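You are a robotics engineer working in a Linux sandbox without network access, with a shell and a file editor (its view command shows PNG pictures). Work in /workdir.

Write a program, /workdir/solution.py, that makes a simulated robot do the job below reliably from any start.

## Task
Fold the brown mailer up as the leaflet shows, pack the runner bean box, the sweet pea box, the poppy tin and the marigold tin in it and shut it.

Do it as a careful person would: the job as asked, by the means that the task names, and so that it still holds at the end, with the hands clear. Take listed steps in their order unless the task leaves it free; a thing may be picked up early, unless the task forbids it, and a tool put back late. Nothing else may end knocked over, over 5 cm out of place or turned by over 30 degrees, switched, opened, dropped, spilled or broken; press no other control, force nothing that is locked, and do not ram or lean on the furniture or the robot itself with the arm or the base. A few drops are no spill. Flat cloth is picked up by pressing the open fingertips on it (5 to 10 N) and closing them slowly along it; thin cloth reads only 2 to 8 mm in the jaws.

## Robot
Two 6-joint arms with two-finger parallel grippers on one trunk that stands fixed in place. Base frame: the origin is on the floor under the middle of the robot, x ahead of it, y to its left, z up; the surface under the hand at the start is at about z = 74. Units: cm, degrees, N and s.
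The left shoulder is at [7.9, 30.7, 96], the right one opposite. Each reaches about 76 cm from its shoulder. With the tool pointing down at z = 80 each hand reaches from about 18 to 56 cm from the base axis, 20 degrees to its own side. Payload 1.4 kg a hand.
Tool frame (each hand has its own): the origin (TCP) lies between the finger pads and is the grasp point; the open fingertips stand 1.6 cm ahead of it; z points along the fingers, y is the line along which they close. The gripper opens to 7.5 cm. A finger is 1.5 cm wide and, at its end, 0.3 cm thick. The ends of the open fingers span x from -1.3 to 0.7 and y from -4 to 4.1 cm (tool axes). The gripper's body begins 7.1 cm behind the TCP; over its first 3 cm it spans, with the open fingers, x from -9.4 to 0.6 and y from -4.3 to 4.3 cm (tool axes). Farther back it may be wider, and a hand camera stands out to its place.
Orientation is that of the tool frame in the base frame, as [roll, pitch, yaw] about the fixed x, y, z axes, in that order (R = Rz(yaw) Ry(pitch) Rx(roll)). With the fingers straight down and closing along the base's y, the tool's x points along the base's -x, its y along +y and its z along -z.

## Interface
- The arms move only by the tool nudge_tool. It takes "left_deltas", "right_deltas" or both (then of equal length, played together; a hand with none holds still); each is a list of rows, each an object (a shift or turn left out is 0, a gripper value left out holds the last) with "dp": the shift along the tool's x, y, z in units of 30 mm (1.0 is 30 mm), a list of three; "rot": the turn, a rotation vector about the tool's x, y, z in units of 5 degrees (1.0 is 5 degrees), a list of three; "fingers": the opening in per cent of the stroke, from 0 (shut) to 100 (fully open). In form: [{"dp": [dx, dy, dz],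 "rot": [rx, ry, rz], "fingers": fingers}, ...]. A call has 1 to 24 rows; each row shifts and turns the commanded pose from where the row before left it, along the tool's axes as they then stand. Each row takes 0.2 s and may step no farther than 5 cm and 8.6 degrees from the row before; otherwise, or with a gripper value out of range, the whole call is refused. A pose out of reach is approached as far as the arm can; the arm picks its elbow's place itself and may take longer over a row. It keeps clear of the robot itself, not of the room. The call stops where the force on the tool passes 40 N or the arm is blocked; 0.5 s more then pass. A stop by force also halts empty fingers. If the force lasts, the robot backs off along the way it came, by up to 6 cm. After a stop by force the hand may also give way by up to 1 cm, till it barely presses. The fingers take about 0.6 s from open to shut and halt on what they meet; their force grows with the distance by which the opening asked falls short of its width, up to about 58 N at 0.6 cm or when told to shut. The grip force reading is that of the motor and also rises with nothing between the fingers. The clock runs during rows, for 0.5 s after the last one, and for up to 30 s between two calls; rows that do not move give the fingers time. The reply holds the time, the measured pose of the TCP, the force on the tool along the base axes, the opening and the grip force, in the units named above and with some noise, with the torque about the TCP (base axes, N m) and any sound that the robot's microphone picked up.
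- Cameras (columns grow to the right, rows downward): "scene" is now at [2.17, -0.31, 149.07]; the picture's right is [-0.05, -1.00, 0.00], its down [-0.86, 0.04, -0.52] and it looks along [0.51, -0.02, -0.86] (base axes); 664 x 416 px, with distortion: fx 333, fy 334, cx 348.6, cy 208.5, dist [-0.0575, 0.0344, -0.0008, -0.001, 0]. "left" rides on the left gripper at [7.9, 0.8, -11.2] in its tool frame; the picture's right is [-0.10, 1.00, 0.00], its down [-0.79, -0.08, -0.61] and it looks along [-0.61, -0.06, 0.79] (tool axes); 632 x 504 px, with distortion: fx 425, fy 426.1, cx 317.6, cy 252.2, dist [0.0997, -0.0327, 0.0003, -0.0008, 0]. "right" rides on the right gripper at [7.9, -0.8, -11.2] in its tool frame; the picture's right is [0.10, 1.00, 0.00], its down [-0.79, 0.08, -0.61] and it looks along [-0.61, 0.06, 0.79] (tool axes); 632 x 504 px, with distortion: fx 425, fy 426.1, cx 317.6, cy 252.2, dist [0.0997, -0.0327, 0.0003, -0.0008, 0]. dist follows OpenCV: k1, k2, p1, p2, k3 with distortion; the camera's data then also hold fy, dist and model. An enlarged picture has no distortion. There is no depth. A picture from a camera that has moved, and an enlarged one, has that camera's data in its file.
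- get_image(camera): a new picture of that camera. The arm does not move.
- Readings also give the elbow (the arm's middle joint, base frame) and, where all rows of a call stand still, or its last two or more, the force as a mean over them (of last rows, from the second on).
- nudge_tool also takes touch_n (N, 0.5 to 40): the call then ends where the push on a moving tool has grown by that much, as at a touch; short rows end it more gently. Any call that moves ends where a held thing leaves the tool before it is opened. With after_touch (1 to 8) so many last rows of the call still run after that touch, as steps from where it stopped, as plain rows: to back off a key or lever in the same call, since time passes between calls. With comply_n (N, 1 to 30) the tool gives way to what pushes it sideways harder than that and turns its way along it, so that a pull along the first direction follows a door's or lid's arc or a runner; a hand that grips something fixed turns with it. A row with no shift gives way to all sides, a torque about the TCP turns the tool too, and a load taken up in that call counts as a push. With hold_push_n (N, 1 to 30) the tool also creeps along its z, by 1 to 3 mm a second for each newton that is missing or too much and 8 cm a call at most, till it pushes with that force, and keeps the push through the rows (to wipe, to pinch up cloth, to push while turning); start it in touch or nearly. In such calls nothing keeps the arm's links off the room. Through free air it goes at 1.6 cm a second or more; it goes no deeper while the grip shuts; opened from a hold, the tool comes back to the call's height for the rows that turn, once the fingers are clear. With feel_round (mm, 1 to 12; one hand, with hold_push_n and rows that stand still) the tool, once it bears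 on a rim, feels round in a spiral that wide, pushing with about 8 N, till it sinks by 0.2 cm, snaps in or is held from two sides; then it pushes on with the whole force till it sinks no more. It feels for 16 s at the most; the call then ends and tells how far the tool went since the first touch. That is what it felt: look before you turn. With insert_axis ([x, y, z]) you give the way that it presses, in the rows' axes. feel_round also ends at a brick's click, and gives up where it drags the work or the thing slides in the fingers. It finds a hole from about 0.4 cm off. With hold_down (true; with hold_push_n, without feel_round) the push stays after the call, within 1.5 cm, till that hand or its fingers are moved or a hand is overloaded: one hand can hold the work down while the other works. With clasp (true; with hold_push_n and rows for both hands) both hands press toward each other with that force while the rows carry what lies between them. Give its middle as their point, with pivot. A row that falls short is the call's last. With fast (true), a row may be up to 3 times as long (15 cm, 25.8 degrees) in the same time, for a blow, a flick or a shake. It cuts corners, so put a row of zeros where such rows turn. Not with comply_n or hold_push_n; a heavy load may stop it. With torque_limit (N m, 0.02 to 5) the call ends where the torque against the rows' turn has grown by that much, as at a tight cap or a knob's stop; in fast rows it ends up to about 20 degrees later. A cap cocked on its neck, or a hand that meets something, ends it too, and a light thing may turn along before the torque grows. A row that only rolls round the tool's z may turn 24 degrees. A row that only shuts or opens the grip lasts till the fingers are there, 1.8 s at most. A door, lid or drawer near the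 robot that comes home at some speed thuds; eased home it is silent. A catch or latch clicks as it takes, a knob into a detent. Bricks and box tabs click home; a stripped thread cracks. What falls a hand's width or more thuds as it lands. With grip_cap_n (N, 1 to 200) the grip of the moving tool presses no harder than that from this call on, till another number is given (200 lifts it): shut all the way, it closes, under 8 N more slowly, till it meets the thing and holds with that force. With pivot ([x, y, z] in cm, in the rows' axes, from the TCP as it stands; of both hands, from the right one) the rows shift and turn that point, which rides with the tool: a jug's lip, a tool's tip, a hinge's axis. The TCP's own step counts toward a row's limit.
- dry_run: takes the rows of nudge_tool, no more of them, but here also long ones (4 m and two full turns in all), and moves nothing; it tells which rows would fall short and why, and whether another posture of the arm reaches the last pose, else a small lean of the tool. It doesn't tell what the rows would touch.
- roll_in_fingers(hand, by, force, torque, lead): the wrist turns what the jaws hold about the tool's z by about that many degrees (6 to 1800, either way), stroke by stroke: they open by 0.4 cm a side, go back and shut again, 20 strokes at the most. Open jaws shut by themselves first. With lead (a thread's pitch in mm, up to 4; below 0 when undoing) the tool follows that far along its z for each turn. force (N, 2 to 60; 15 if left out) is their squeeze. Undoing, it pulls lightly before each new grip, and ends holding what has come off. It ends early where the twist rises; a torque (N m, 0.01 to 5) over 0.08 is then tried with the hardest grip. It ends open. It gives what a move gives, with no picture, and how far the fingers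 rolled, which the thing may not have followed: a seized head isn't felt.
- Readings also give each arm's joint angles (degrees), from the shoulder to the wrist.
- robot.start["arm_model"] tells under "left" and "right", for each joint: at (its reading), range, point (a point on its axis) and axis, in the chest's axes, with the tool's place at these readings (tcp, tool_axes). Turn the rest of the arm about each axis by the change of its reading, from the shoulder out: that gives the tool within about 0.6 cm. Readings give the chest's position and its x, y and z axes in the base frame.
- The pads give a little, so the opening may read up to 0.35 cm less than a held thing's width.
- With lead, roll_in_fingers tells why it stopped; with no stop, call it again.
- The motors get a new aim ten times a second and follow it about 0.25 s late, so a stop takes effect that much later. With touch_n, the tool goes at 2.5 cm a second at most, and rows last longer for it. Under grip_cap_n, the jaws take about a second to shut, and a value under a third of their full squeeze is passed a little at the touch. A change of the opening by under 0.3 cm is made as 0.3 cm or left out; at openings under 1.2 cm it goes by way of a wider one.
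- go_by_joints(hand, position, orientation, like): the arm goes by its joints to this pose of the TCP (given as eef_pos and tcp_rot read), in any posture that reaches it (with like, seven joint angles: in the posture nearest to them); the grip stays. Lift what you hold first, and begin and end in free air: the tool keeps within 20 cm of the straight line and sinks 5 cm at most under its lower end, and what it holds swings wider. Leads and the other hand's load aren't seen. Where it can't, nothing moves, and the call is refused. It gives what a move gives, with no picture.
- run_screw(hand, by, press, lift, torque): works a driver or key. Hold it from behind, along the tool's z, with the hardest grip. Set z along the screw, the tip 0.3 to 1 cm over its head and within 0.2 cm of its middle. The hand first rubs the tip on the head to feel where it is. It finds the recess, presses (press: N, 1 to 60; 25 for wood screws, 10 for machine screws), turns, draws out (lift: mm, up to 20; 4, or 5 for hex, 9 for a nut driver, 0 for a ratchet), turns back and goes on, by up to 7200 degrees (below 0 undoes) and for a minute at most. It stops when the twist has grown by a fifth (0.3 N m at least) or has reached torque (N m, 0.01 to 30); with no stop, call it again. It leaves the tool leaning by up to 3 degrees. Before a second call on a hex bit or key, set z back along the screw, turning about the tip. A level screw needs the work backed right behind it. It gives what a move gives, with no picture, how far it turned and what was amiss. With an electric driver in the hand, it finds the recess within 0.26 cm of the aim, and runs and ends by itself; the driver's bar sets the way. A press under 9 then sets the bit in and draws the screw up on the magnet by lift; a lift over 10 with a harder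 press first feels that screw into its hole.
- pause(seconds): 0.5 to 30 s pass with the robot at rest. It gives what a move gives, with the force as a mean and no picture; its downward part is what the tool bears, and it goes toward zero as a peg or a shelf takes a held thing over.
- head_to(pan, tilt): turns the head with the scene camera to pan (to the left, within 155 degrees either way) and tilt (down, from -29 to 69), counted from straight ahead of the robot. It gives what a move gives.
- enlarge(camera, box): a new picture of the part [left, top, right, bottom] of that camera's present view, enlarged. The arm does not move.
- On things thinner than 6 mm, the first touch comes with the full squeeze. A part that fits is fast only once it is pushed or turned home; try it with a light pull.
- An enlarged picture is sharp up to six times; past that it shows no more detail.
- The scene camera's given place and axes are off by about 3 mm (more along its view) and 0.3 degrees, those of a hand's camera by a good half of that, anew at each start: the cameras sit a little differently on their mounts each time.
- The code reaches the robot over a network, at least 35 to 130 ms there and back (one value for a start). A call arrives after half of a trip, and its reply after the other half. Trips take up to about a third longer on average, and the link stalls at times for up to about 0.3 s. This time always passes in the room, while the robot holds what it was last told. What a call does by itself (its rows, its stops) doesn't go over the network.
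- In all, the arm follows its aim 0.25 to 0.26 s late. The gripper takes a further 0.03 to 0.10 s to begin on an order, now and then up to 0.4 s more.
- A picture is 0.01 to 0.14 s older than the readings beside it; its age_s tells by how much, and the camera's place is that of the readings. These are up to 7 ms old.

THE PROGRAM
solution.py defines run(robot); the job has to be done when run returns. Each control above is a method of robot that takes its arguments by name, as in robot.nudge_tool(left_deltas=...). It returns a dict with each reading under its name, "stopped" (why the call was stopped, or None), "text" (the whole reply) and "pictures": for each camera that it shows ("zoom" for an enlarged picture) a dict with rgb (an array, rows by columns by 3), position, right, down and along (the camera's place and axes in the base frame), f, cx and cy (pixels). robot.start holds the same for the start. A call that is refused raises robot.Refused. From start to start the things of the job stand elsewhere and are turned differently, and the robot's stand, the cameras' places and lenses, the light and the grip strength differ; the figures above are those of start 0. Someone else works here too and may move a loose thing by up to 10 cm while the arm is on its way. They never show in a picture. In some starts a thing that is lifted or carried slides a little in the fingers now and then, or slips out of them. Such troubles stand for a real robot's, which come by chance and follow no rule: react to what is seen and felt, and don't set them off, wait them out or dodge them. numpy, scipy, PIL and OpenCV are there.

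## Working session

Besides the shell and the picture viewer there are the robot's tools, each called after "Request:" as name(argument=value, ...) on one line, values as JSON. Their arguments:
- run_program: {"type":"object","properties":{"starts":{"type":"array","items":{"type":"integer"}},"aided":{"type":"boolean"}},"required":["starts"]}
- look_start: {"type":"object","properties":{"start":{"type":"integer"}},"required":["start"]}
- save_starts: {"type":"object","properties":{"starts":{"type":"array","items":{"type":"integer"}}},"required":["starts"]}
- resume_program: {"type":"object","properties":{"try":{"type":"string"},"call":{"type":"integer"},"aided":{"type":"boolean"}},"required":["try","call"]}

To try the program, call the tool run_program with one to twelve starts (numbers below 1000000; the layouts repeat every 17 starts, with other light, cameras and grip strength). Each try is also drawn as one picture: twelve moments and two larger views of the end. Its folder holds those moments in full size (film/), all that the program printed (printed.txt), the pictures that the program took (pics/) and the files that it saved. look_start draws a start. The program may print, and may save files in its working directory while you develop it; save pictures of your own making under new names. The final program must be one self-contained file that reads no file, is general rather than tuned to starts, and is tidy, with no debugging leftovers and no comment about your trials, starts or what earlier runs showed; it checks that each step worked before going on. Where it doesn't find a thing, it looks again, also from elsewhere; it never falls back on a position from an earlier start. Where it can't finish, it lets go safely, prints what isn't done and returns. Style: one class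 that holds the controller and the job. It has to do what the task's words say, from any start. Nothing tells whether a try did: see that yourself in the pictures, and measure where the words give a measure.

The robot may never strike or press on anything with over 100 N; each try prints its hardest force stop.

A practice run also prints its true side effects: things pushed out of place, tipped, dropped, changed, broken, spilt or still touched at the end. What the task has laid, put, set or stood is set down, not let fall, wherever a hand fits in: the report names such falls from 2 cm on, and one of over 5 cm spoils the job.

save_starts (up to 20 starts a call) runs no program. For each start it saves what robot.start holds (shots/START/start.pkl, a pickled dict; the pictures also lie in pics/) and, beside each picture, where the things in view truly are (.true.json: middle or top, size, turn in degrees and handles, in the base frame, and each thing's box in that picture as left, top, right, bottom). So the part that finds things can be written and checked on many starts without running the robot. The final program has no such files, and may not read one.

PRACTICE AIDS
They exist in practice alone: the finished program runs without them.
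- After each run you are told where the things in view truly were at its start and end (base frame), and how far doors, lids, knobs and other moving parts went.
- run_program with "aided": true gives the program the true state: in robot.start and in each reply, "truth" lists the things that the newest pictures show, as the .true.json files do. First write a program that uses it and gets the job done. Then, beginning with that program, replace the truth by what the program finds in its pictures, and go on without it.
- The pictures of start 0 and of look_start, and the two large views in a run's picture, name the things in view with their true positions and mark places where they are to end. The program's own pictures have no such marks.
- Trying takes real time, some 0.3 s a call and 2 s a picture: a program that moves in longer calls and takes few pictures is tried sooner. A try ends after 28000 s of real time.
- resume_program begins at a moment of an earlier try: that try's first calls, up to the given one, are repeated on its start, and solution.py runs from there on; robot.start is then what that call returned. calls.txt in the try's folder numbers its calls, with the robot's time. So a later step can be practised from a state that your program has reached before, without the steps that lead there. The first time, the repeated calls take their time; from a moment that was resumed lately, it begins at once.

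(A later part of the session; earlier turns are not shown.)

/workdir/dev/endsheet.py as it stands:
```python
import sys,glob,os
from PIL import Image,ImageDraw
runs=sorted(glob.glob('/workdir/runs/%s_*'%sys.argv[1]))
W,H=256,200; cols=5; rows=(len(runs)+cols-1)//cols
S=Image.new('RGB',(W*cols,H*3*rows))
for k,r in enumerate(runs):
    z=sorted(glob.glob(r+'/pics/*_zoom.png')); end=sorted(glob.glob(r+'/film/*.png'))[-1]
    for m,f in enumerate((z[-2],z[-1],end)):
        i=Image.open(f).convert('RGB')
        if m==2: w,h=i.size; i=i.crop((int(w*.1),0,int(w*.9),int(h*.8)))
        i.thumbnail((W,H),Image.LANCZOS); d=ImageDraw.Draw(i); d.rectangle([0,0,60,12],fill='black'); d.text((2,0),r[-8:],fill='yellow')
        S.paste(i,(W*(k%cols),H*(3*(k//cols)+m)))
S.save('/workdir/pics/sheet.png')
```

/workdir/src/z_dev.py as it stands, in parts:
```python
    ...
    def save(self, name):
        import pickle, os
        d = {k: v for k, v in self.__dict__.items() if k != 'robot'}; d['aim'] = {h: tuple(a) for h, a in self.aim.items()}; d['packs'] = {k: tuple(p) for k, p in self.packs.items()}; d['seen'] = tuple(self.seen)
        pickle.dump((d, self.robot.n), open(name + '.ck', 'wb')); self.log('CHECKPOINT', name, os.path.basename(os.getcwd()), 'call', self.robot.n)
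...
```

```bash
cd /workdir; cmp solution.py bak/final_141.py && echo same
ls runs/141_start379/pics | grep png | tail -24 | tr '\n' ' '; awk 'NR>=268' runs/141_start379/calls.txt | tr '\n' ';' | sed 's/ s nudge_tool//g'; cat src/d_packs.py
```

```text
same
303_zoom.png 306_left.png 318_zoom.png 319_zoom.png 320_zoom.png 321_zoom.png 322_zoom.png 324_left.png 337_zoom.png 338_zoom.png 339_zoom.png 340_zoom.png 341_zoom.png 342_zoom.png 343_zoom.png 344_zoom.png 346_left.png 358_zoom.png 359_zoom.png 360_zoom.png 361_zoom.png 362_zoom.png 363_zoom.png 364_zoom.png 268 663.9;269 665.3;270 666.9;271 668.5;272 670.1;273 671.0;274 676.5;275 677.9;276 677.9 s enlarge;277 679.1 s enlarge;278 679.2 s enlarge;279 679.5 s enlarge;280 679.6 s enlarge;281 683.8;282 683.9 s get_image;283 686.9;284 689.2;285 690.4;286 692.6;287 694.1;288 694.9;289 696.1;290 697.0;291 699.6;292 700.4 s go_by_joints;293 701.2 s go_by_joints;294 701.2 s enlarge;295 702.6 s enlarge;296 702.7 s enlarge;297 702.9 s enlarge;298 703.1 s enlarge;299 703.2 s enlarge;300 703.3 s enlarge;301 703.4 s enlarge;302 706.4;303 706.4 s get_image;304 709.4;305 711.9;306 713.1;307 718.1;308 719.5;309 720.9;310 722.5;311 723.6;312 724.6;313 729.9;314 729.9 s enlarge;315 732.0 s enlarge;316 737.2 s enlarge;317 737.3 s enlarge;318 737.6 s enlarge;319 737.8 s enlarge;320 737.9 s enlarge;321 740.8;322 742.6;
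    # ----- Seeing the table and the packs -----

    def survey(self):
        """Find the table's top, and the part of it that the leaflet takes."""
        picture = self.scene()
        _, table, hue = self.colours(picture)
        level = picture["rgb"].mean(2)
        pale = (np.linalg.norm(hue - (0, 0.06), axis=2) < 0.13) | (level > 245)
        white = pale & (level > 1.25 * np.median(level[table]))
        grid = np.dstack(np.meshgrid(np.arange(10, 110, 0.5), np.arange(-80, 80, 0.5), TABLE))

        def largest(mask):
            _, labels, stats, _ = cv2.connectedComponentsWithStats(mask.astype(np.uint8))
            if stats[1:, cv2.CC_STAT_AREA].max(initial=0) < 400:
                raise Unfinished("the table and the leaflet were not made out")
            points = grid[labels == 1 + stats[1:, cv2.CC_STAT_AREA].argmax()][:, :2]
            return cv2.convexHull(points.astype(np.float32))[:, 0].astype(float)

        pixels = project(picture, grid)
        self.top = largest(cv2.morphologyEx(sample(table, pixels), cv2.MORPH_CLOSE, np.ones((3, 3))) > 0.5)
        self.leaflet = largest((sample(white, pixels) > 0.5) & (depth_in(self.top, grid) > 3))
        self.middle = (self.top[:, 1].min() + self.top[:, 1].max()) / 4

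    def pack_mask(self, picture, name):
        apart = np.linalg.norm(self.colours(picture)[2] - PACKS[name].hue, axis=2)
        mask = (apart < 0.5 * np.linalg.norm(PACKS[name].hue - TABLE_HUE)).astype(np.uint8)
        return cv2.morphologyEx(cv2.medianBlur(mask, 3), cv2.MORPH_CLOSE, np.ones((7, 7)))

    def fit_pack(self, picture, name, share=0.6):
        """The pack of this name, if the picture shows that share of its outline on the table."""
        kind, mask = PACKS[name], self.pack_mask(picture, name)
        ways = np.array([(cos(a), sin(a)) for a in range(0, 360, 10)])
        box = np.array([*product((-0.5, 0.5), (-0.5, 0.5), (0, 1))])
        length, width, height = kind.size
        contours = cv2.findContours(mask, cv2.RETR_EXTERNAL, cv2.CHAIN_APPROX_SIMPLE)[0]
        found = []
        for contour in sorted(contours, key=lambda c: -cv2.contourArea(cv2.convexHull(c)))[:3]:
            contour = contour[:, 0].astype(float)
            ray = camera_pose(picture)[1] @ np.r_[(contour.mean(0) - (picture["cx"], picture["cy"])) / picture["f"], 1]
            distance = (TABLE + 1 - picture["position"][2]) / min(ray[2], -0.01)
            middle = picture["position"] + distance * ray
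            farthest = contour[np.argmax(contour @ ways.T, axis=0)]
            whole = in_view(picture, farthest, 1)
            # The table may go on under the stand, where the head cannot see it.
            if whole.mean() < share or depth_in(self.top, (max(middle[0], STAND_FRONT + 6), middle[1])) < -1:
                continue

            def misses(x, size):
                corners = project(picture, np.r_[x[:2], TABLE] + (box * size - box * 0.15) @ turn(Z, x[2]).T)
                miss = np.max(corners @ ways.T, axis=0) - np.sum(farthest * ways, axis=1)
                return miss[whole] * distance / picture["f"]

            for size, yaw in product((kind.size, (length, height, width), (width, height, length)), (0, 60, 120)):
                fit = least_squares(misses, np.r_[middle[:2], yaw], x_scale=(1, 1, 15), args=(size,),
                                    loss="soft_l1", f_scale=0.15, max_nfev=15)
                found.append((np.abs(fit.fun).mean() + 0.05 * (size != kind.size),
                              Pack(np.r_[fit.x[:2], TABLE], turn(Z, fit.x[2]), vec(*size))))
        miss, pack = min(found, key=lambda f: f[0], default=(1, None))
        self.dev_set(miss=miss)
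        return pack if miss < 0.3 else None

    def find_packs(self, names):
        """Look for packs on the table: where they were last seen, all over it, and with the hands' cameras."""
        known = [self.packs.pop(name).foot for name in names if name in self.packs]
        (near, right), (_, left) = self.top.min(0), self.top.max(0)
        tiles = [vec(x, y, TABLE) for x in near + vec(12, 28, 44)
                 for y in np.linspace(right + 14, left - 14, 5)]
        for place in known + tiles:
            missing = [name for name in names if name not in self.packs]
            if not missing:
                break
            picture = self.scene([place], 14)
            for name in missing:
                if pack := self.fit_pack(picture, name):
                    self.packs[name] = pack
        for (x, y, z, yaw, lean, opening), (hand, side) in product(LOOKOUTS, SIDE.items()):
            missing = [name for name in names if name not in self.packs]
            if missing:
                self.log("lookout", missing)
                axes = turn(Z, -side * yaw) @ turn(Y, -lean) @ DOWN
                self.move({hand: self.way_to(hand, vec(x, -side * y, z), axes, opening) + [(None, None)]})
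                for picture, name in product((self.hand_view(hand), self.scene()), missing):
                    if name not in self.packs and (pack := self.fit_pack(picture, name)):
                        self.packs[name] = pack
                self.park()
        return all(name in self.packs for name in names)

    # ----- Handling the packs -----

    def off_packs(self, points, but=None):
        """How far the points stay from the packs on the table."""
        return min(((np.abs((points - pack.foot) @ pack.axes) - pack.size * (0.5, 0.5, 1)).max(1).min()
                    for name, pack in self.packs.items() if name != but), default=np.inf)

    def reach(self, hand, tip, axes, guess=None, opening=0, elbow=45, holding=None):
        """Joint angles if the hand gets there with ease, clear of the stand and the things."""
        hull = tip + hand_hull(opening) @ axes.T
        wrist, ends = tip + axes @ (-4.2, 0, -18.2), self.top[:, 1]
        if not ends.min() + 5 < wrist[1] < ends.max() - 5:
            return None
        if hull[12:, 2].min() < TABLE + 1 or depth_in(self.leaflet, hull).max() > -2 or off_stand(hull).min() < 2:
            return None
        u, v, w = ((hull - self.origin) @ self.axes).T
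        at_walls = (np.abs(u) < 11) & (np.abs(v) < 6.7) & (w < 7)
        at_lid = (np.abs(u) < 14.6) & (np.abs(v - 7.5) < 2.5) & (w > 5)
        if self.off_packs(hull, holding) < 0.8 or self.locked and np.any(at_walls | at_lid):
            return None
        angles, margin = self.inverse(hand, tip - axes @ TIP, axes, guess)
        bend = angles[3] - self.errors[hand][3]
        return angles if margin > 7 and angles[2] > elbow and bend < WRIST_BEND else None

    def holds_at(self, grasp, foot, heading, name):
        """The waypoint at which a grasp holds a pack that lies there; None if out of reach."""
        point = Waypoint(foot + heading @ grasp.tip, heading @ grasp.axes)
        free = all(self.reach(grasp.hand, tip, point.axes, None, 7.5, 35, name) is not None
                   for tip in (point.tip, hover(point)))
        return point if free else None

    def plan_grasp(self, name, pack, for_packing):
        """The plainest grasp of a flat pack that has not failed there, and its heading in the pack's axes."""
        if pack.size[2] > 3:
            return None
        plans = []
        for hand, quarter, lean, twist, tilt, end in product(
                HANDS, range(4), (-42, -30, -15, 0, 15, 30, 42), (0, -12, 12), (0, -9, 9), (0, 1, -1)):
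            length, width = np.roll(pack.size[:2], quarter)
            plain = lean == 30 and not (quarter % 2 or tilt or end)
            if width + abs(twist) / 12 < 6.5 and (plain or not for_packing):
                cost = (abs(lean - 30) / 12 + abs(twist) / 5 + abs(tilt) / 3 + 2 * (quarter % 2) + 3 * abs(end)
                        + np.clip(pack.foot[1] * SIDE[hand] / 4, 0, 9))
                back = end * (length / 2 - 1.6) or 0.5
                plans.append((cost, hand, 90 * quarter + twist, lean, tilt, back, width))
        for _, hand, heading, lean, tilt, back, width in sorted(plans):
            axes = turn(X, tilt) @ turn(Y, -lean) @ DOWN
            lowest = np.min(hand_hull(width)[:12] @ axes[2])
            grasp = Grasp(hand, vec(-back, 0, 0.15 * pack.size[2] - lowest), axes, width)
            point = self.holds_at(grasp, pack.foot, pack.axes @ turn(Z, heading), name)
            if point and not any(np.linalg.norm(point.tip - failed.tip) < 1
                                 and np.allclose(point.axes, failed.axes, atol=0.08) for failed in self.failed_grasps):
                self.dev_set(plan=(hand[0], heading, lean, tilt, round(back, 1)))
                return grasp, heading
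        return None

    def take(self, name, grasp, heading):
        """Look at a pack from close by and grip it. False if it is not where it was, or not held."""
        hand, pack = grasp.hand, self.packs[name]
        point = self.holds_at(grasp, pack.foot, pack.axes @ turn(Z, heading), name)
        self.failed_grasps.append(point)
        if not self.move({hand: self.way_to(hand, hover(point), point.axes, 7.5) + [(None, None)]}):
            return False
        seen = self.fit_pack(self.hand_view(hand), name, 0.4)
        if seen is None or np.any(seen.size != pack.size):
            self.log("not seen", name, self.miss)
            return False
        spin = wrap(turn_of(pack.axes.T @ seen.axes)[2], 180)
        self.log("take", name, self.plan, (seen.foot - pack.foot)[:2].round(1), round(spin))
        if np.linalg.norm(seen.foot - pack.foot) > 2 or abs(spin) > 10:
            return False
        axes = pack.axes @ turn(Z, heading + spin)
        point = Waypoint(seen.foot + axes @ grasp.tip, axes @ grasp.axes)
        if not self.move({hand: [(hover(point), point.axes), point]}, step=1.5, touch_n=18):
            return False
        self.move({hand: [(None, None, 0)]}, grip_cap_n=GENTLE_GRIP)
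        self.log("gap", self.gap(hand), self.reply[hand + "_gripper_force"], self.lag(hand).round(1))
        if self.holding(grasp):
            self.failed_grasps.clear()
        return self.holding(grasp)

    def holding(self, grasp):
        return abs(self.gap(grasp.hand) - grasp.width) < 0.6

    def set_down(self, grasp, way):
        """Carry the held pack along the waypoints and let go of it; if stopped, lower it where it is."""
        hand, last = grasp.hand, way[-1]
        carried = (self.move({hand: way[:-1]}, step=3, swing=7, carrying=True) and self.holding(grasp)
                   and self.move({hand: [last, last._replace(push=-2 * Z)]}, step=1, carrying=True))
        self.log("set down", carried, self.gap(hand), self.lag(hand).round(1))
        if self.holding(grasp) and not carried:
            tip = self.aim[hand].tip
            self.move({hand: [(np.r_[tip[:2], TABLE + grasp.tip[2]], None)]}, step=1, carrying=True, touch_n=15)
        wide = grasp.width + 0.8
        self.move({hand: [self.aim[hand]._replace(opening=wide)] * 3}, grip_cap_n=200)

    def draw_back(self, hand, distance=9):
        tip, axes = self.aim[hand][:2]
        self.move({hand: [(tip + distance * unit(Z - axes[:, 2]), None)]}, step=3)

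    def rake(self, name):
        """Hook a finger over a pack's far edge and draw it nearer, or topple it if it stands on edge."""
        pack = self.packs[name]
        hand = HANDS[int(pack.foot[1] < 0)]
        away = unit((pack.foot - self.chain[hand]["point"][0]) * (1, 1, 0))
        if pack.size[2] > 3:
            away = pack.axes[:, 1] * np.sign(pack.axes[:, 1] @ away)
        local = np.round(pack.axes.T @ away, 3)
        edge = np.sign(local) * (pack.size / 2) * np.where(np.abs(local) > 0.7, 1, -0.7)
        edge = pack.foot + pack.axes @ edge + pack.size[2] * Z
        for lean, roll in product((30, 40, 50, 58), (1, -1)):
            axes = frame(sin(lean) * away - cos(lean) * Z, roll * np.cross(Z, away))
            tip = edge + axes[:, 2] + 0.4 * Z
            if self.reach(hand, tip + Z, axes, None, 0, 33, name) is not None:
                self.log("rake", lean, roll)
                if self.move({hand: self.way_to(hand, tip + 5 * (Z - away), axes, 0) + [(tip + 1.2 * Z, None)]}):
                    self.move({hand: [(tip - k * away, None, 0, -1.5 * Z) for k in (0, 8)]}, step=1)
                return self.draw_back(hand, 6)
        raise Unfinished(f"the {name} is out of reach")

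    def draw_out(self, name):
        """Press a fingertip on a pack that lies at the foot of the stand, and drag it out."""
        pack = self.packs[name]
        tip = vec(max(pack.foot[0], STAND_FRONT + 0.3), pack.foot[1], TABLE + pack.size[2])
        for hand, lean, roll in product(HANDS[::1 if tip[1] > 0 else -1], (50, 40, 30), (1, -1)):
            axes = frame(-sin(lean) * X - cos(lean) * Z, roll * Y)
            if all(self.reach(hand, tip + k * X, axes, None, 0, 33, name) is not None for k in (0, 11)):
                self.log("draw out", hand, lean, roll, pack.foot[:2].round(1))
                self.move({hand: [(None, None, 0)] * 3})
                if self.move({hand: self.way_to(hand, tip + (8, 0, 3), axes, 0) + [(tip + 0.8 * Z, None)]}):
                    for deeper in (0, 0.4, 0.8):
                        self.move({hand: [(tip - deeper * Z, None, 0, -5 * Z)]}, step=1)
                        self.log("lag", self.lag(hand).round(2))
                        if self.lag(hand)[2] > -0.2:
                            break
                    self.move({hand: [(tip + (11, 0, -deeper), None, 0, -5 * Z)]}, step=1)
                self.move({hand: [(self.aim[hand].tip + way, None) for way in ((0, 0, 0.5), (5, 0, 3))]})
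                return
        raise Unfinished(f"the {name} is out of reach")

    def in_the_way(self, name):
        pack = self.packs[name]
        return abs(pack.foot[1] - self.middle) < (22 if self.locked else 39) or not self.plan_grasp(name, pack, True)

    def spare_place(self, name, grasp, heading):
        """Where, beside the work, this grasp can lay a pack so that it is easily taken again."""
        pack, shoulder = self.packs[name], self.chain[grasp.hand]["point"][0]
        blank = self.card_points()
        places = []
        for x, aside in product(range(30, 62, 2), range(41, 52, 2)):
            foot = vec(x, self.middle - SIDE[grasp.hand] * aside, TABLE)
            others = [np.linalg.norm(foot - other.foot) - 12.5 for other in self.packs.values() if other is not pack]
            room = min(np.linalg.norm(blank - foot, axis=1).min() - 7, depth_in(self.top, foot) - 6, *others)
            if room > 0:
                cost = abs(x - 39) / 4 - min(aside, 43) / 2 - min(room, 1.5)
                places.append((cost, np.degrees(np.arctan2(*(foot - shoulder)[1::-1])), tuple(foot)))
        for (_, bearing, foot), swing in product(sorted(places), (0, -30, 30, -60, 60, -90, 90)):
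            axes = turn(Z, bearing + swing)
            laid = Pack(vec(*foot), axes @ turn(Z, -90 * round(heading / 90)), pack.size)
            point = self.holds_at(grasp, laid.foot, axes, name)
            if point and self.plan_grasp(name, laid, True):
                return laid, point
        raise Unfinished(f"there is no room for the {name}")

    def clear_table(self):
        """Lay the packs beside the work, ready to be taken."""
        for _ in range(20):
            self.park()
            if not self.find_packs([name for name in PACKS if name not in self.packed]):
                raise Unfinished("not all the packs were found")
            waiting = [name for name in self.packs if self.in_the_way(name)]
            if not waiting:
                return
            plans = {name: self.plan_grasp(name, self.packs[name], False) for name in waiting}
            name = max(waiting, key=lambda n: (bool(plans[n]), abs(self.packs[n].foot[1])))
            if not plans[name]:
                (self.draw_out if self.packs[name].foot[0] < STAND_FRONT + 7 else self.rake)(name)
                continue
            grasp, heading = plans[name]
            laid, point = self.spare_place(name, grasp, heading)
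            self.log("stage", name, self.packs[name].foot[:2].round(), laid.foot[:2])
            if self.take(name, grasp, heading):
                hand, lift = grasp.hand, 3.2 * Z
                self.move({hand: [(self.aim[hand].tip + lift, None)]}, step=1.5, carrying=True)
                self.set_down(grasp, self.way_to(hand, point.tip + lift, point.axes) + [point])
                self.packs[name] = laid
            self.move({grasp.hand: [(None, None, 7.5)] * 2}, grip_cap_n=200)
            self.draw_back(grasp.hand)
        raise Unfinished("the packs could not be laid aside")
```

```bash
cd /workdir && cmp solution.py bak/final_141.py && echo same && ls src dev | head -150 && wc -l src/*.py && cat runs/141_start379/printed.txt && python3 dev/endsheet.py 141
```

```text
same
dev:
b.sh
blank.py
cal12.pkl
cal3.pkl
cal8.pkl
e1.py
e10.py
e11.py
e12.py
e13.py
e14.py
e15.py
e16.py
e17.py
e18.py
e19.py
e2.py
e20.py
e21.py
e22.py
e23.py
e24.py
e25.py
e26.py
e27.py
e28.py
e29.py
e3.py
e30.py
e31.py
e32.py
e33.py
e34.py
e35.py
e36.py
e37.py
e38.py
e39.py
e4.py
e5.py
e50.py
e51.py
e52.py
e53.py
e54.py
e55.py
e56.py
e6.py
e7.py
e70.py
e71.py
e72.py
e73.py
e74.py
e75.py
e76.py
e77.py
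e78.py
e79.py
e8.py
e80.py
e9.py
endsheet.py
evtrack.py
final.py
g1.py
hue1.py
hue2.py
hue3.py
kin.py
lg.sh
lib.py
lib0.py
mk.sh
near.py
near2.py
pin1.py
pin2.py
rand.py
rect.py
rect1.py
rplot.py
s1.py
s2.py
s3.py
sheet.py
showt.py
showv.py
sim.py
stand.py
sub.py
top.py
vis.py
x0.py
x1.py

src:
a_head.py
b_motion.py
c_vision.py
d_packs.py
e_slide.py
f_fold.py
g_pack.py
h_lid.py
i_job.py
z_dev.py
   358 src/a_head.py
   331 src/b_motion.py
   302 src/c_vision.py
   277 src/d_packs.py
    84 src/e_slide.py
   375 src/f_fold.py
    44 src/g_pack.py
   156 src/h_lid.py
   101 src/i_job.py
    75 src/z_dev.py
  2103 total
Stopped, as the sweet pea box is out of reach. Not done: packing the seeds; bending the wings and the flap in; shutting the lid.
```

```bash
cd /workdir && cat src/g_pack.py
```

```text
    # ----- Packing -----

    def stack_height(self, u):
        """How high a pack comes to lie at this place in the mailer."""
        return max([CARD] + [top for middle, top in self.packed.values() if abs(middle - u) < 4.4])

    def put_in(self, name):
        """Carry a pack from the table over the mailer's rim, and set it down on the lower of two stacks."""
        grasp, heading = self.plan_grasp(name, self.packs[name], True)
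        hand = grasp.hand
        if self.take(name, grasp, heading):
            u, axes = min((3.3 * SIDE[hand], -3.3 * SIDE[hand]), key=self.stack_height), self.axes @ turn(Z, 90)
            point = Waypoint(self.at(u, 0.3, self.stack_height(u)) + axes @ grasp.tip, axes @ grasp.axes)
            beside = self.at(18 * SIDE[hand], -1, 3.5)
            over = np.r_[point.tip[:2], TABLE + 8]
            del self.packs[name]
            self.move({hand: [(self.aim[hand].tip + 3.2 * Z, None)]}, step=1.5, carrying=True)
            self.set_down(grasp, self.way_to(hand, beside, point.axes) + [
                (np.r_[beside[:2], over[2]], None), (over, None), (point.tip + 1.5 * Z, None), point])
            self.move({hand: [(np.r_[self.aim[hand].tip[:2], over[2]], None)]}, step=1.5)
        self.move({hand: [(None, None, 7.5)] * 2}, grip_cap_n=200)
        self.draw_back(hand, 6)

    def place_inside(self, name):
        """Where along the mailer a pack shows through the opening; None if it is not in there."""
        picture = self.scene([self.at(0, 0, 3)], 12)
        opening = np.dstack(np.meshgrid(np.arange(-9, 9, 0.25), np.arange(-5.3, 5.3, 0.25), 6))
        shown = sample(self.pack_mask(picture, name), project(picture, self.origin + opening @ self.axes.T)) > 0.5
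        self.dev_inside(name, shown, opening)
        return opening[shown, 0].mean() if shown.sum() / 16 > 4 else None

    def pack(self):
        for name, kind in PACKS.items():
            for _ in range(6):
                self.clear_table()
                self.put_in(name)
                self.look()
                if (u := self.place_inside(name)) is not None:
                    self.packed[name] = u, self.stack_height(u) + kind.size[2]
                    self.packs.pop(name, None)
                    break
            else:
                raise Unfinished(f"the {name} would not go in")
```

View /workdir/pics/sheet.png

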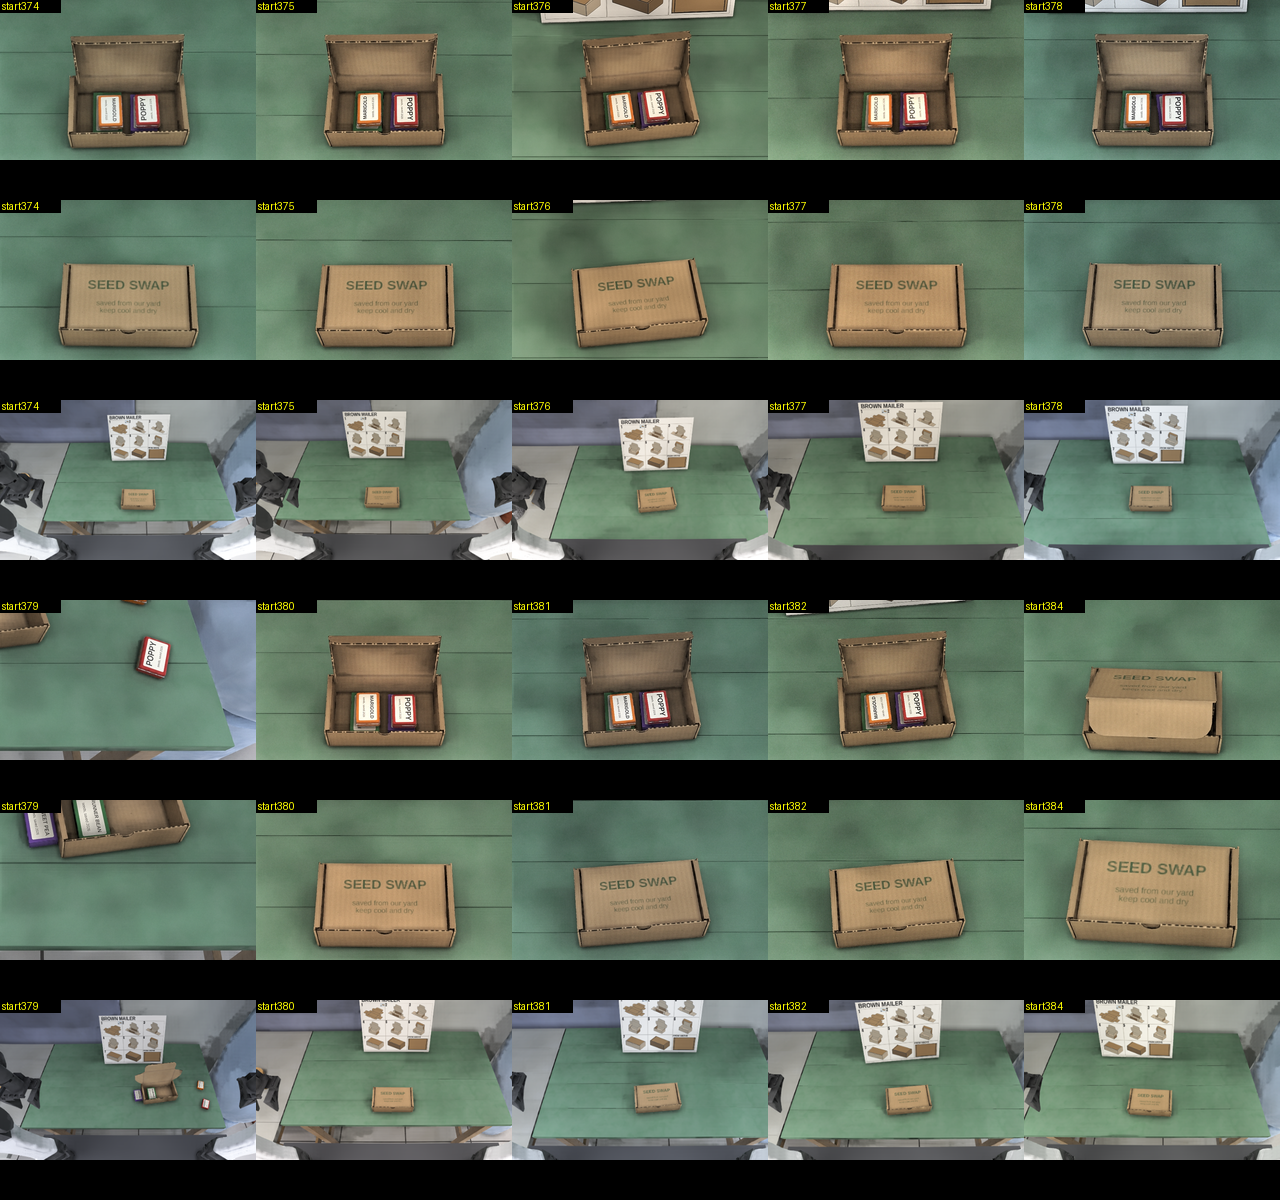

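```bash
cd /workdir && cat src/i_job.py src/e_slide.py && sed -n 270,330p runs/141_start379/calls.txt | cut -c1-220; ls runs/141_start379/pics | tail -60
```

```text
    # ----- The job -----

    def repeat(self, action, done, *outcomes, tries=4):
        """Act and look until the mailer is as wanted. Outcomes are what a failed try may leave."""
        for _ in range(tries):
            if done():
                return
            try:
                action()
            except Interrupted as trouble:
                print(f"Looking again: {trouble}.")
                self.log("INTERRUPTED", trouble)
                self.let_go()
            self.look(*outcomes)
        if not done():
            raise Unfinished("the card does not stay as it should")

    def prepare(self):
        """Find the table and the blank, and calibrate both arms on the blank."""
        self.move({hand: [(None, None, 0)] for hand in HANDS})
        self.park()
        for head in HEAD_VIEWS:
            self.robot.head_to(**head)
            try:
                self.survey()
                self.find_blank()
                break
            except Unfinished as trouble:
                print(f"Looking again: {trouble}.")
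        else:
            raise Unfinished("the flat mailer was not found")
        for hand in HANDS:
            self.calibrate(hand)

    def face_robot(self):
        if len(self.locked) == 2:
            self.repeat(self.square_up, lambda: self.is_facing(1.3), tries=6)
        elif not self.is_facing(2):
            self.repeat(self.drag if self.locked else self.carry, self.is_facing, tries=6)

    def do_walls(self):
        self.place_blank()
        self.repeat(self.raise_walls, lambda: min(self.angles["front"], self.angles["back"]) > 72,
                    dict(front=84, back=14, floor=12), dict(front=20, back=6, floor=6), dict(front=84, back=40))
        self.repeat(self.carry, self.is_facing, tries=6)

    def do_ears(self):
        for hand in HANDS[::-1]:
            self.repeat(lambda: self.fold_ears(hand), lambda: not self.ears_out(hand), dict(front=78, back=66))

    def do_side(self, hand):
        def parts(*angles):
            return {f"{hand} {part}": angle for part, angle in zip(LOCKED_SIDE, angles)}

        def act():
            if self.angles[hand + " outer"] < 15 and self.ears_out(hand):
                self.fold_ears(hand)
            else:
                self.lock_side(hand)

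        self.clicks = 0
        self.repeat(act, lambda: self.clicks >= 2 and self.angles[hand + " outer"] > 80,
                    parts(0, 2, 14), parts(48, 15, 25), parts(50, 45, 60), tries=5)
        self.angles.update(locked_side(hand))
        self.seen = self.state()
        self.locked.append(hand)
        self.press_side(hand)

    def do_creases(self):
        for hand in HANDS:
            self.repeat(lambda: self.crease_wing(hand), lambda: self.angles[hand + " wing"] > 85, {hand + " wing": 62})
        self.repeat(self.crease_flap, lambda: self.angles["flap"] > 28)

    def do_lid(self):
        self.repeat(self.tuck, lambda: self.angles["lid"] > 86,
                    dict(lid=24, flap=58), dict(lid=44, flap=50), dict(lid=55, flap=35))

    def steps(self):
        return {"finding the mailer": self.prepare,
                "laying the seed packs aside": self.clear_table,
                "raising the front and back walls": self.do_walls,
                "folding the ears in": self.do_ears,
                "locking the right side": lambda: self.do_side("right"),
                "locking the left side": lambda: self.do_side("left"),
                "packing the seeds": self.pack,
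                "bending the wings and the flap in": self.do_creases,
                "shutting the lid": self.do_lid}

    def work(self):
        steps = self.steps()
        for k, step in enumerate(steps.values()):
            try:
                step()
            except (Unfinished, self.robot.Refused) as trouble:
                print(f"Stopped, as {trouble}. Not done: {'; '.join(list(steps)[k:])}.")
                with suppress(self.robot.Refused):
                    self.let_go()
                    self.park()
                return
        print("The mailer is folded, packed and shut.")

    # ----- Sliding the flat blank into place -----

    def room_for(self, origin, axes):
        """How far the flat blank, lying so, is from the leaflet, the packs and the table's edge."""
        outline = origin + along_edges(OUTLINE, 1.0)[0] @ axes[:, :2].T
        return min(-depth_in(self.leaflet, outline).max(), self.off_packs(outline),
                   depth_in(self.top, origin + axes @ HUB) - 7)

    def sideways_place(self):
        """Where the hub is to be while the lid points to one side."""
        x = min(max(39, self.top[:, 0].min() + 14.5), self.leaflet[:, 0].min() - 24.5)
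        return vec(x, self.middle, TABLE)

    def out_of_place(self, origin, axes):
        return (np.linalg.norm(origin + axes @ HUB - self.sideways_place())
                + abs(wrap(turn_of(axes)[2], 180)) / 5)

    def in_notches(self, notches, origin, axes, out=0.0):
        """Each hand's waypoint on the table, in its notch or so far out of it."""
        across = axes @ unit(notches[0][0] - notches[1][0])
        points = {}
        for hand, (place, way) in zip(HANDS, notches):
            foot = origin + axes @ (place + out * way)
            if across[1] < 0.3 or depth_in(self.top, foot) < 1.5:
                return None
            for lean in (0, 15, -15, 28, -28, 40):
                tool = turn(across, -lean) @ frame(-Z, np.cross(Z, across))
                corner = tool @ (0.75 * np.sign(lean), 0, 0)
                if self.reach(hand, foot - corner, tool) is not None:
                    points[hand] = Waypoint(foot - corner, tool, 0, 3 * SIDE[hand] * across - 4 * Z)
                    break
            else:
                return None
        return points

    def plan_slide(self, shunned):
        """The pair of notches, and the poses on the way, that bring the blank nearest its place."""
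        hub, yaw = self.origin + self.axes @ HUB, turn_of(self.axes)[2]
        room = min(self.room_for(self.origin, self.axes) - 0.2, 1.5)
        pairs = [(k, (a, b)) for k, (a, b) in enumerate(permutations(NOTCHES, 2))
                 if min(a[1] @ unit(a[0] - b[0]), b[1] @ unit(b[0] - a[0])) > 0.68
                 and np.linalg.norm(a[0] - b[0]) > 20 and self.in_notches((a, b), self.origin, self.axes, 2.2)]
        plans = []
        for spin, ahead in product((wrap(-yaw), wrap(180 - yaw), 0), (0, -5, 5)):
            poses = []
            for part in np.linspace(0, 1, 9):
                axes = turn(Z, yaw + part * spin)
                origin = hub + part * (self.sideways_place() + ahead * X - hub) - axes @ HUB
                if abs(spin) > 125 or self.room_for(origin, axes) < room:
                    break
                poses.append((origin, axes))
            for k, notches in pairs:
                way, lean = [], 0
                for pose in poses:
                    if not (points := self.in_notches(notches, *pose)):
                        break
                    way.append(points)
                    lean = max(lean, *(1 + point.axes[2, 2] for point in points.values()))
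                    plans.append((self.out_of_place(*pose) + 8 * lean + 5 * shunned.count(k), k, notches, way[:]))
        return min((plan for plan in plans if len(plan[3]) > 1), key=lambda plan: plan[0], default=None)

    def place_blank(self):
        """Slide the blank between two fingertips until it lies in front with the lid to one side."""
        shunned = []
        for slides in range(9):
            before = self.out_of_place(self.origin, self.axes)
            if before < 3.5 + 0.35 * slides and self.room_for(self.origin, self.axes) > 0.7:
                return
            if not (plan := self.plan_slide(shunned)):
                break
            _, k, notches, way = plan
            self.log("slide %.1f -> %.1f" % (before, plan[0]), [n[0][:2] for n in notches], len(way),
                     [round(np.degrees(np.arccos(-p.axes[2, 2].clip(-1, 1)))) for w in (way[0], way[-1]) for p in w.values()])
            start = self.in_notches(notches, self.origin, self.axes, 2.2)
            if self.move({hand: self.way_to(hand, point.tip + 7 * Z, point.axes, 0)
                          + [(point.tip + Z, None), point._replace(push=-4 * Z)] for hand, point in start.items()}):
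                self.move({hand: [points[hand] for points in way] for hand in HANDS}, step=1.3, swing=5)
            self.move({hand: [(self.aim[hand].tip + 1.5 * Z, None)] for hand in HANDS}, step=0.5)
            self.park()
            self.find_blank()
            if self.out_of_place(self.origin, self.axes) > before - 2:
                shunned.append(k)
        raise Unfinished("the flat mailer could not be slid into place")
270 666.9 s nudge_tool
271 668.5 s nudge_tool
272 670.1 s nudge_tool
273 671.0 s nudge_tool
274 676.5 s nudge_tool
275 677.9 s nudge_tool
276 677.9 s enlarge
277 679.1 s enlarge
278 679.2 s enlarge
279 679.5 s enlarge
280 679.6 s enlarge
281 683.8 s nudge_tool
282 683.9 s get_image
283 686.9 s nudge_tool
284 689.2 s nudge_tool
285 690.4 s nudge_tool
286 692.6 s nudge_tool
287 694.1 s nudge_tool
288 694.9 s nudge_tool
289 696.1 s nudge_tool
290 697.0 s nudge_tool
291 699.6 s nudge_tool
292 700.4 s go_by_joints
293 701.2 s go_by_joints
294 701.2 s enlarge
295 702.6 s enlarge
296 702.7 s enlarge
297 702.9 s enlarge
298 703.1 s enlarge
299 703.2 s enlarge
300 703.3 s enlarge
301 703.4 s enlarge
302 706.4 s nudge_tool
303 706.4 s get_image
304 709.4 s nudge_tool
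305 711.9 s nudge_tool
306 713.1 s nudge_tool
307 718.1 s nudge_tool
308 719.5 s nudge_tool
309 720.9 s nudge_tool
310 722.5 s nudge_tool
311 723.6 s nudge_tool
312 724.6 s nudge_tool
313 729.9 s nudge_tool
314 729.9 s enlarge
315 732.0 s enlarge
316 737.2 s enlarge
317 737.3 s enlarge
318 737.6 s enlarge
319 737.8 s enlarge
320 737.9 s enlarge
321 740.8 s nudge_tool
322 742.6 s nudge_tool
259_zoom.json
259_zoom.png
294_zoom.json
294_zoom.png
299_zoom.json
299_zoom.png
300_zoom.json
300_zoom.png
301_zoom.json
301_zoom.png
302_zoom.json
302_zoom.png
303_zoom.json
303_zoom.png
306_left.json
306_left.png
318_zoom.json
318_zoom.png
319_zoom.json
319_zoom.png
320_zoom.json
320_zoom.png
321_zoom.json
321_zoom.png
322_zoom.json
322_zoom.png
324_left.json
324_left.png
337_zoom.json
337_zoom.png
338_zoom.json
338_zoom.png
339_zoom.json
339_zoom.png
340_zoom.json
340_zoom.png
341_zoom.json
341_zoom.png
342_zoom.json
342_zoom.png
343_zoom.json
343_zoom.png
344_zoom.json
344_zoom.png
346_left.json
346_left.png
358_zoom.json
358_zoom.png
359_zoom.json
359_zoom.png
360_zoom.json
360_zoom.png
361_zoom.json
361_zoom.png
362_zoom.json
362_zoom.png
363_zoom.json
363_zoom.png
364_zoom.json
364_zoom.png
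```

```bash
cd /workdir && python3 - <<'E'
from PIL import Image, ImageDraw
import glob,os
fs=sorted(glob.glob('runs/141_start379/pics/*.png'))
fs=[f for f in fs if int(os.path.basename(f)[:3])>=294]
W,H=320,220
cols=5
rows=(len(fs)+cols-1)//cols
S=Image.new('RGB',(W*cols,H*rows))
for i,f in enumerate(fs):
    im=Image.open(f).convert('RGB'); im.thumbnail((W,H))
    S.paste(im,((i%cols)*W,(i//cols)*H)); ImageDraw.Draw(S).text(((i%cols)*W+2,(i//cols)*H+2),os.path.basename(f),fill='yellow')
S.save('pics/s379.png')
E
sed -n 322,380p runs/141_start379/calls.txt
```

```text
322 742.6 s nudge_tool
```

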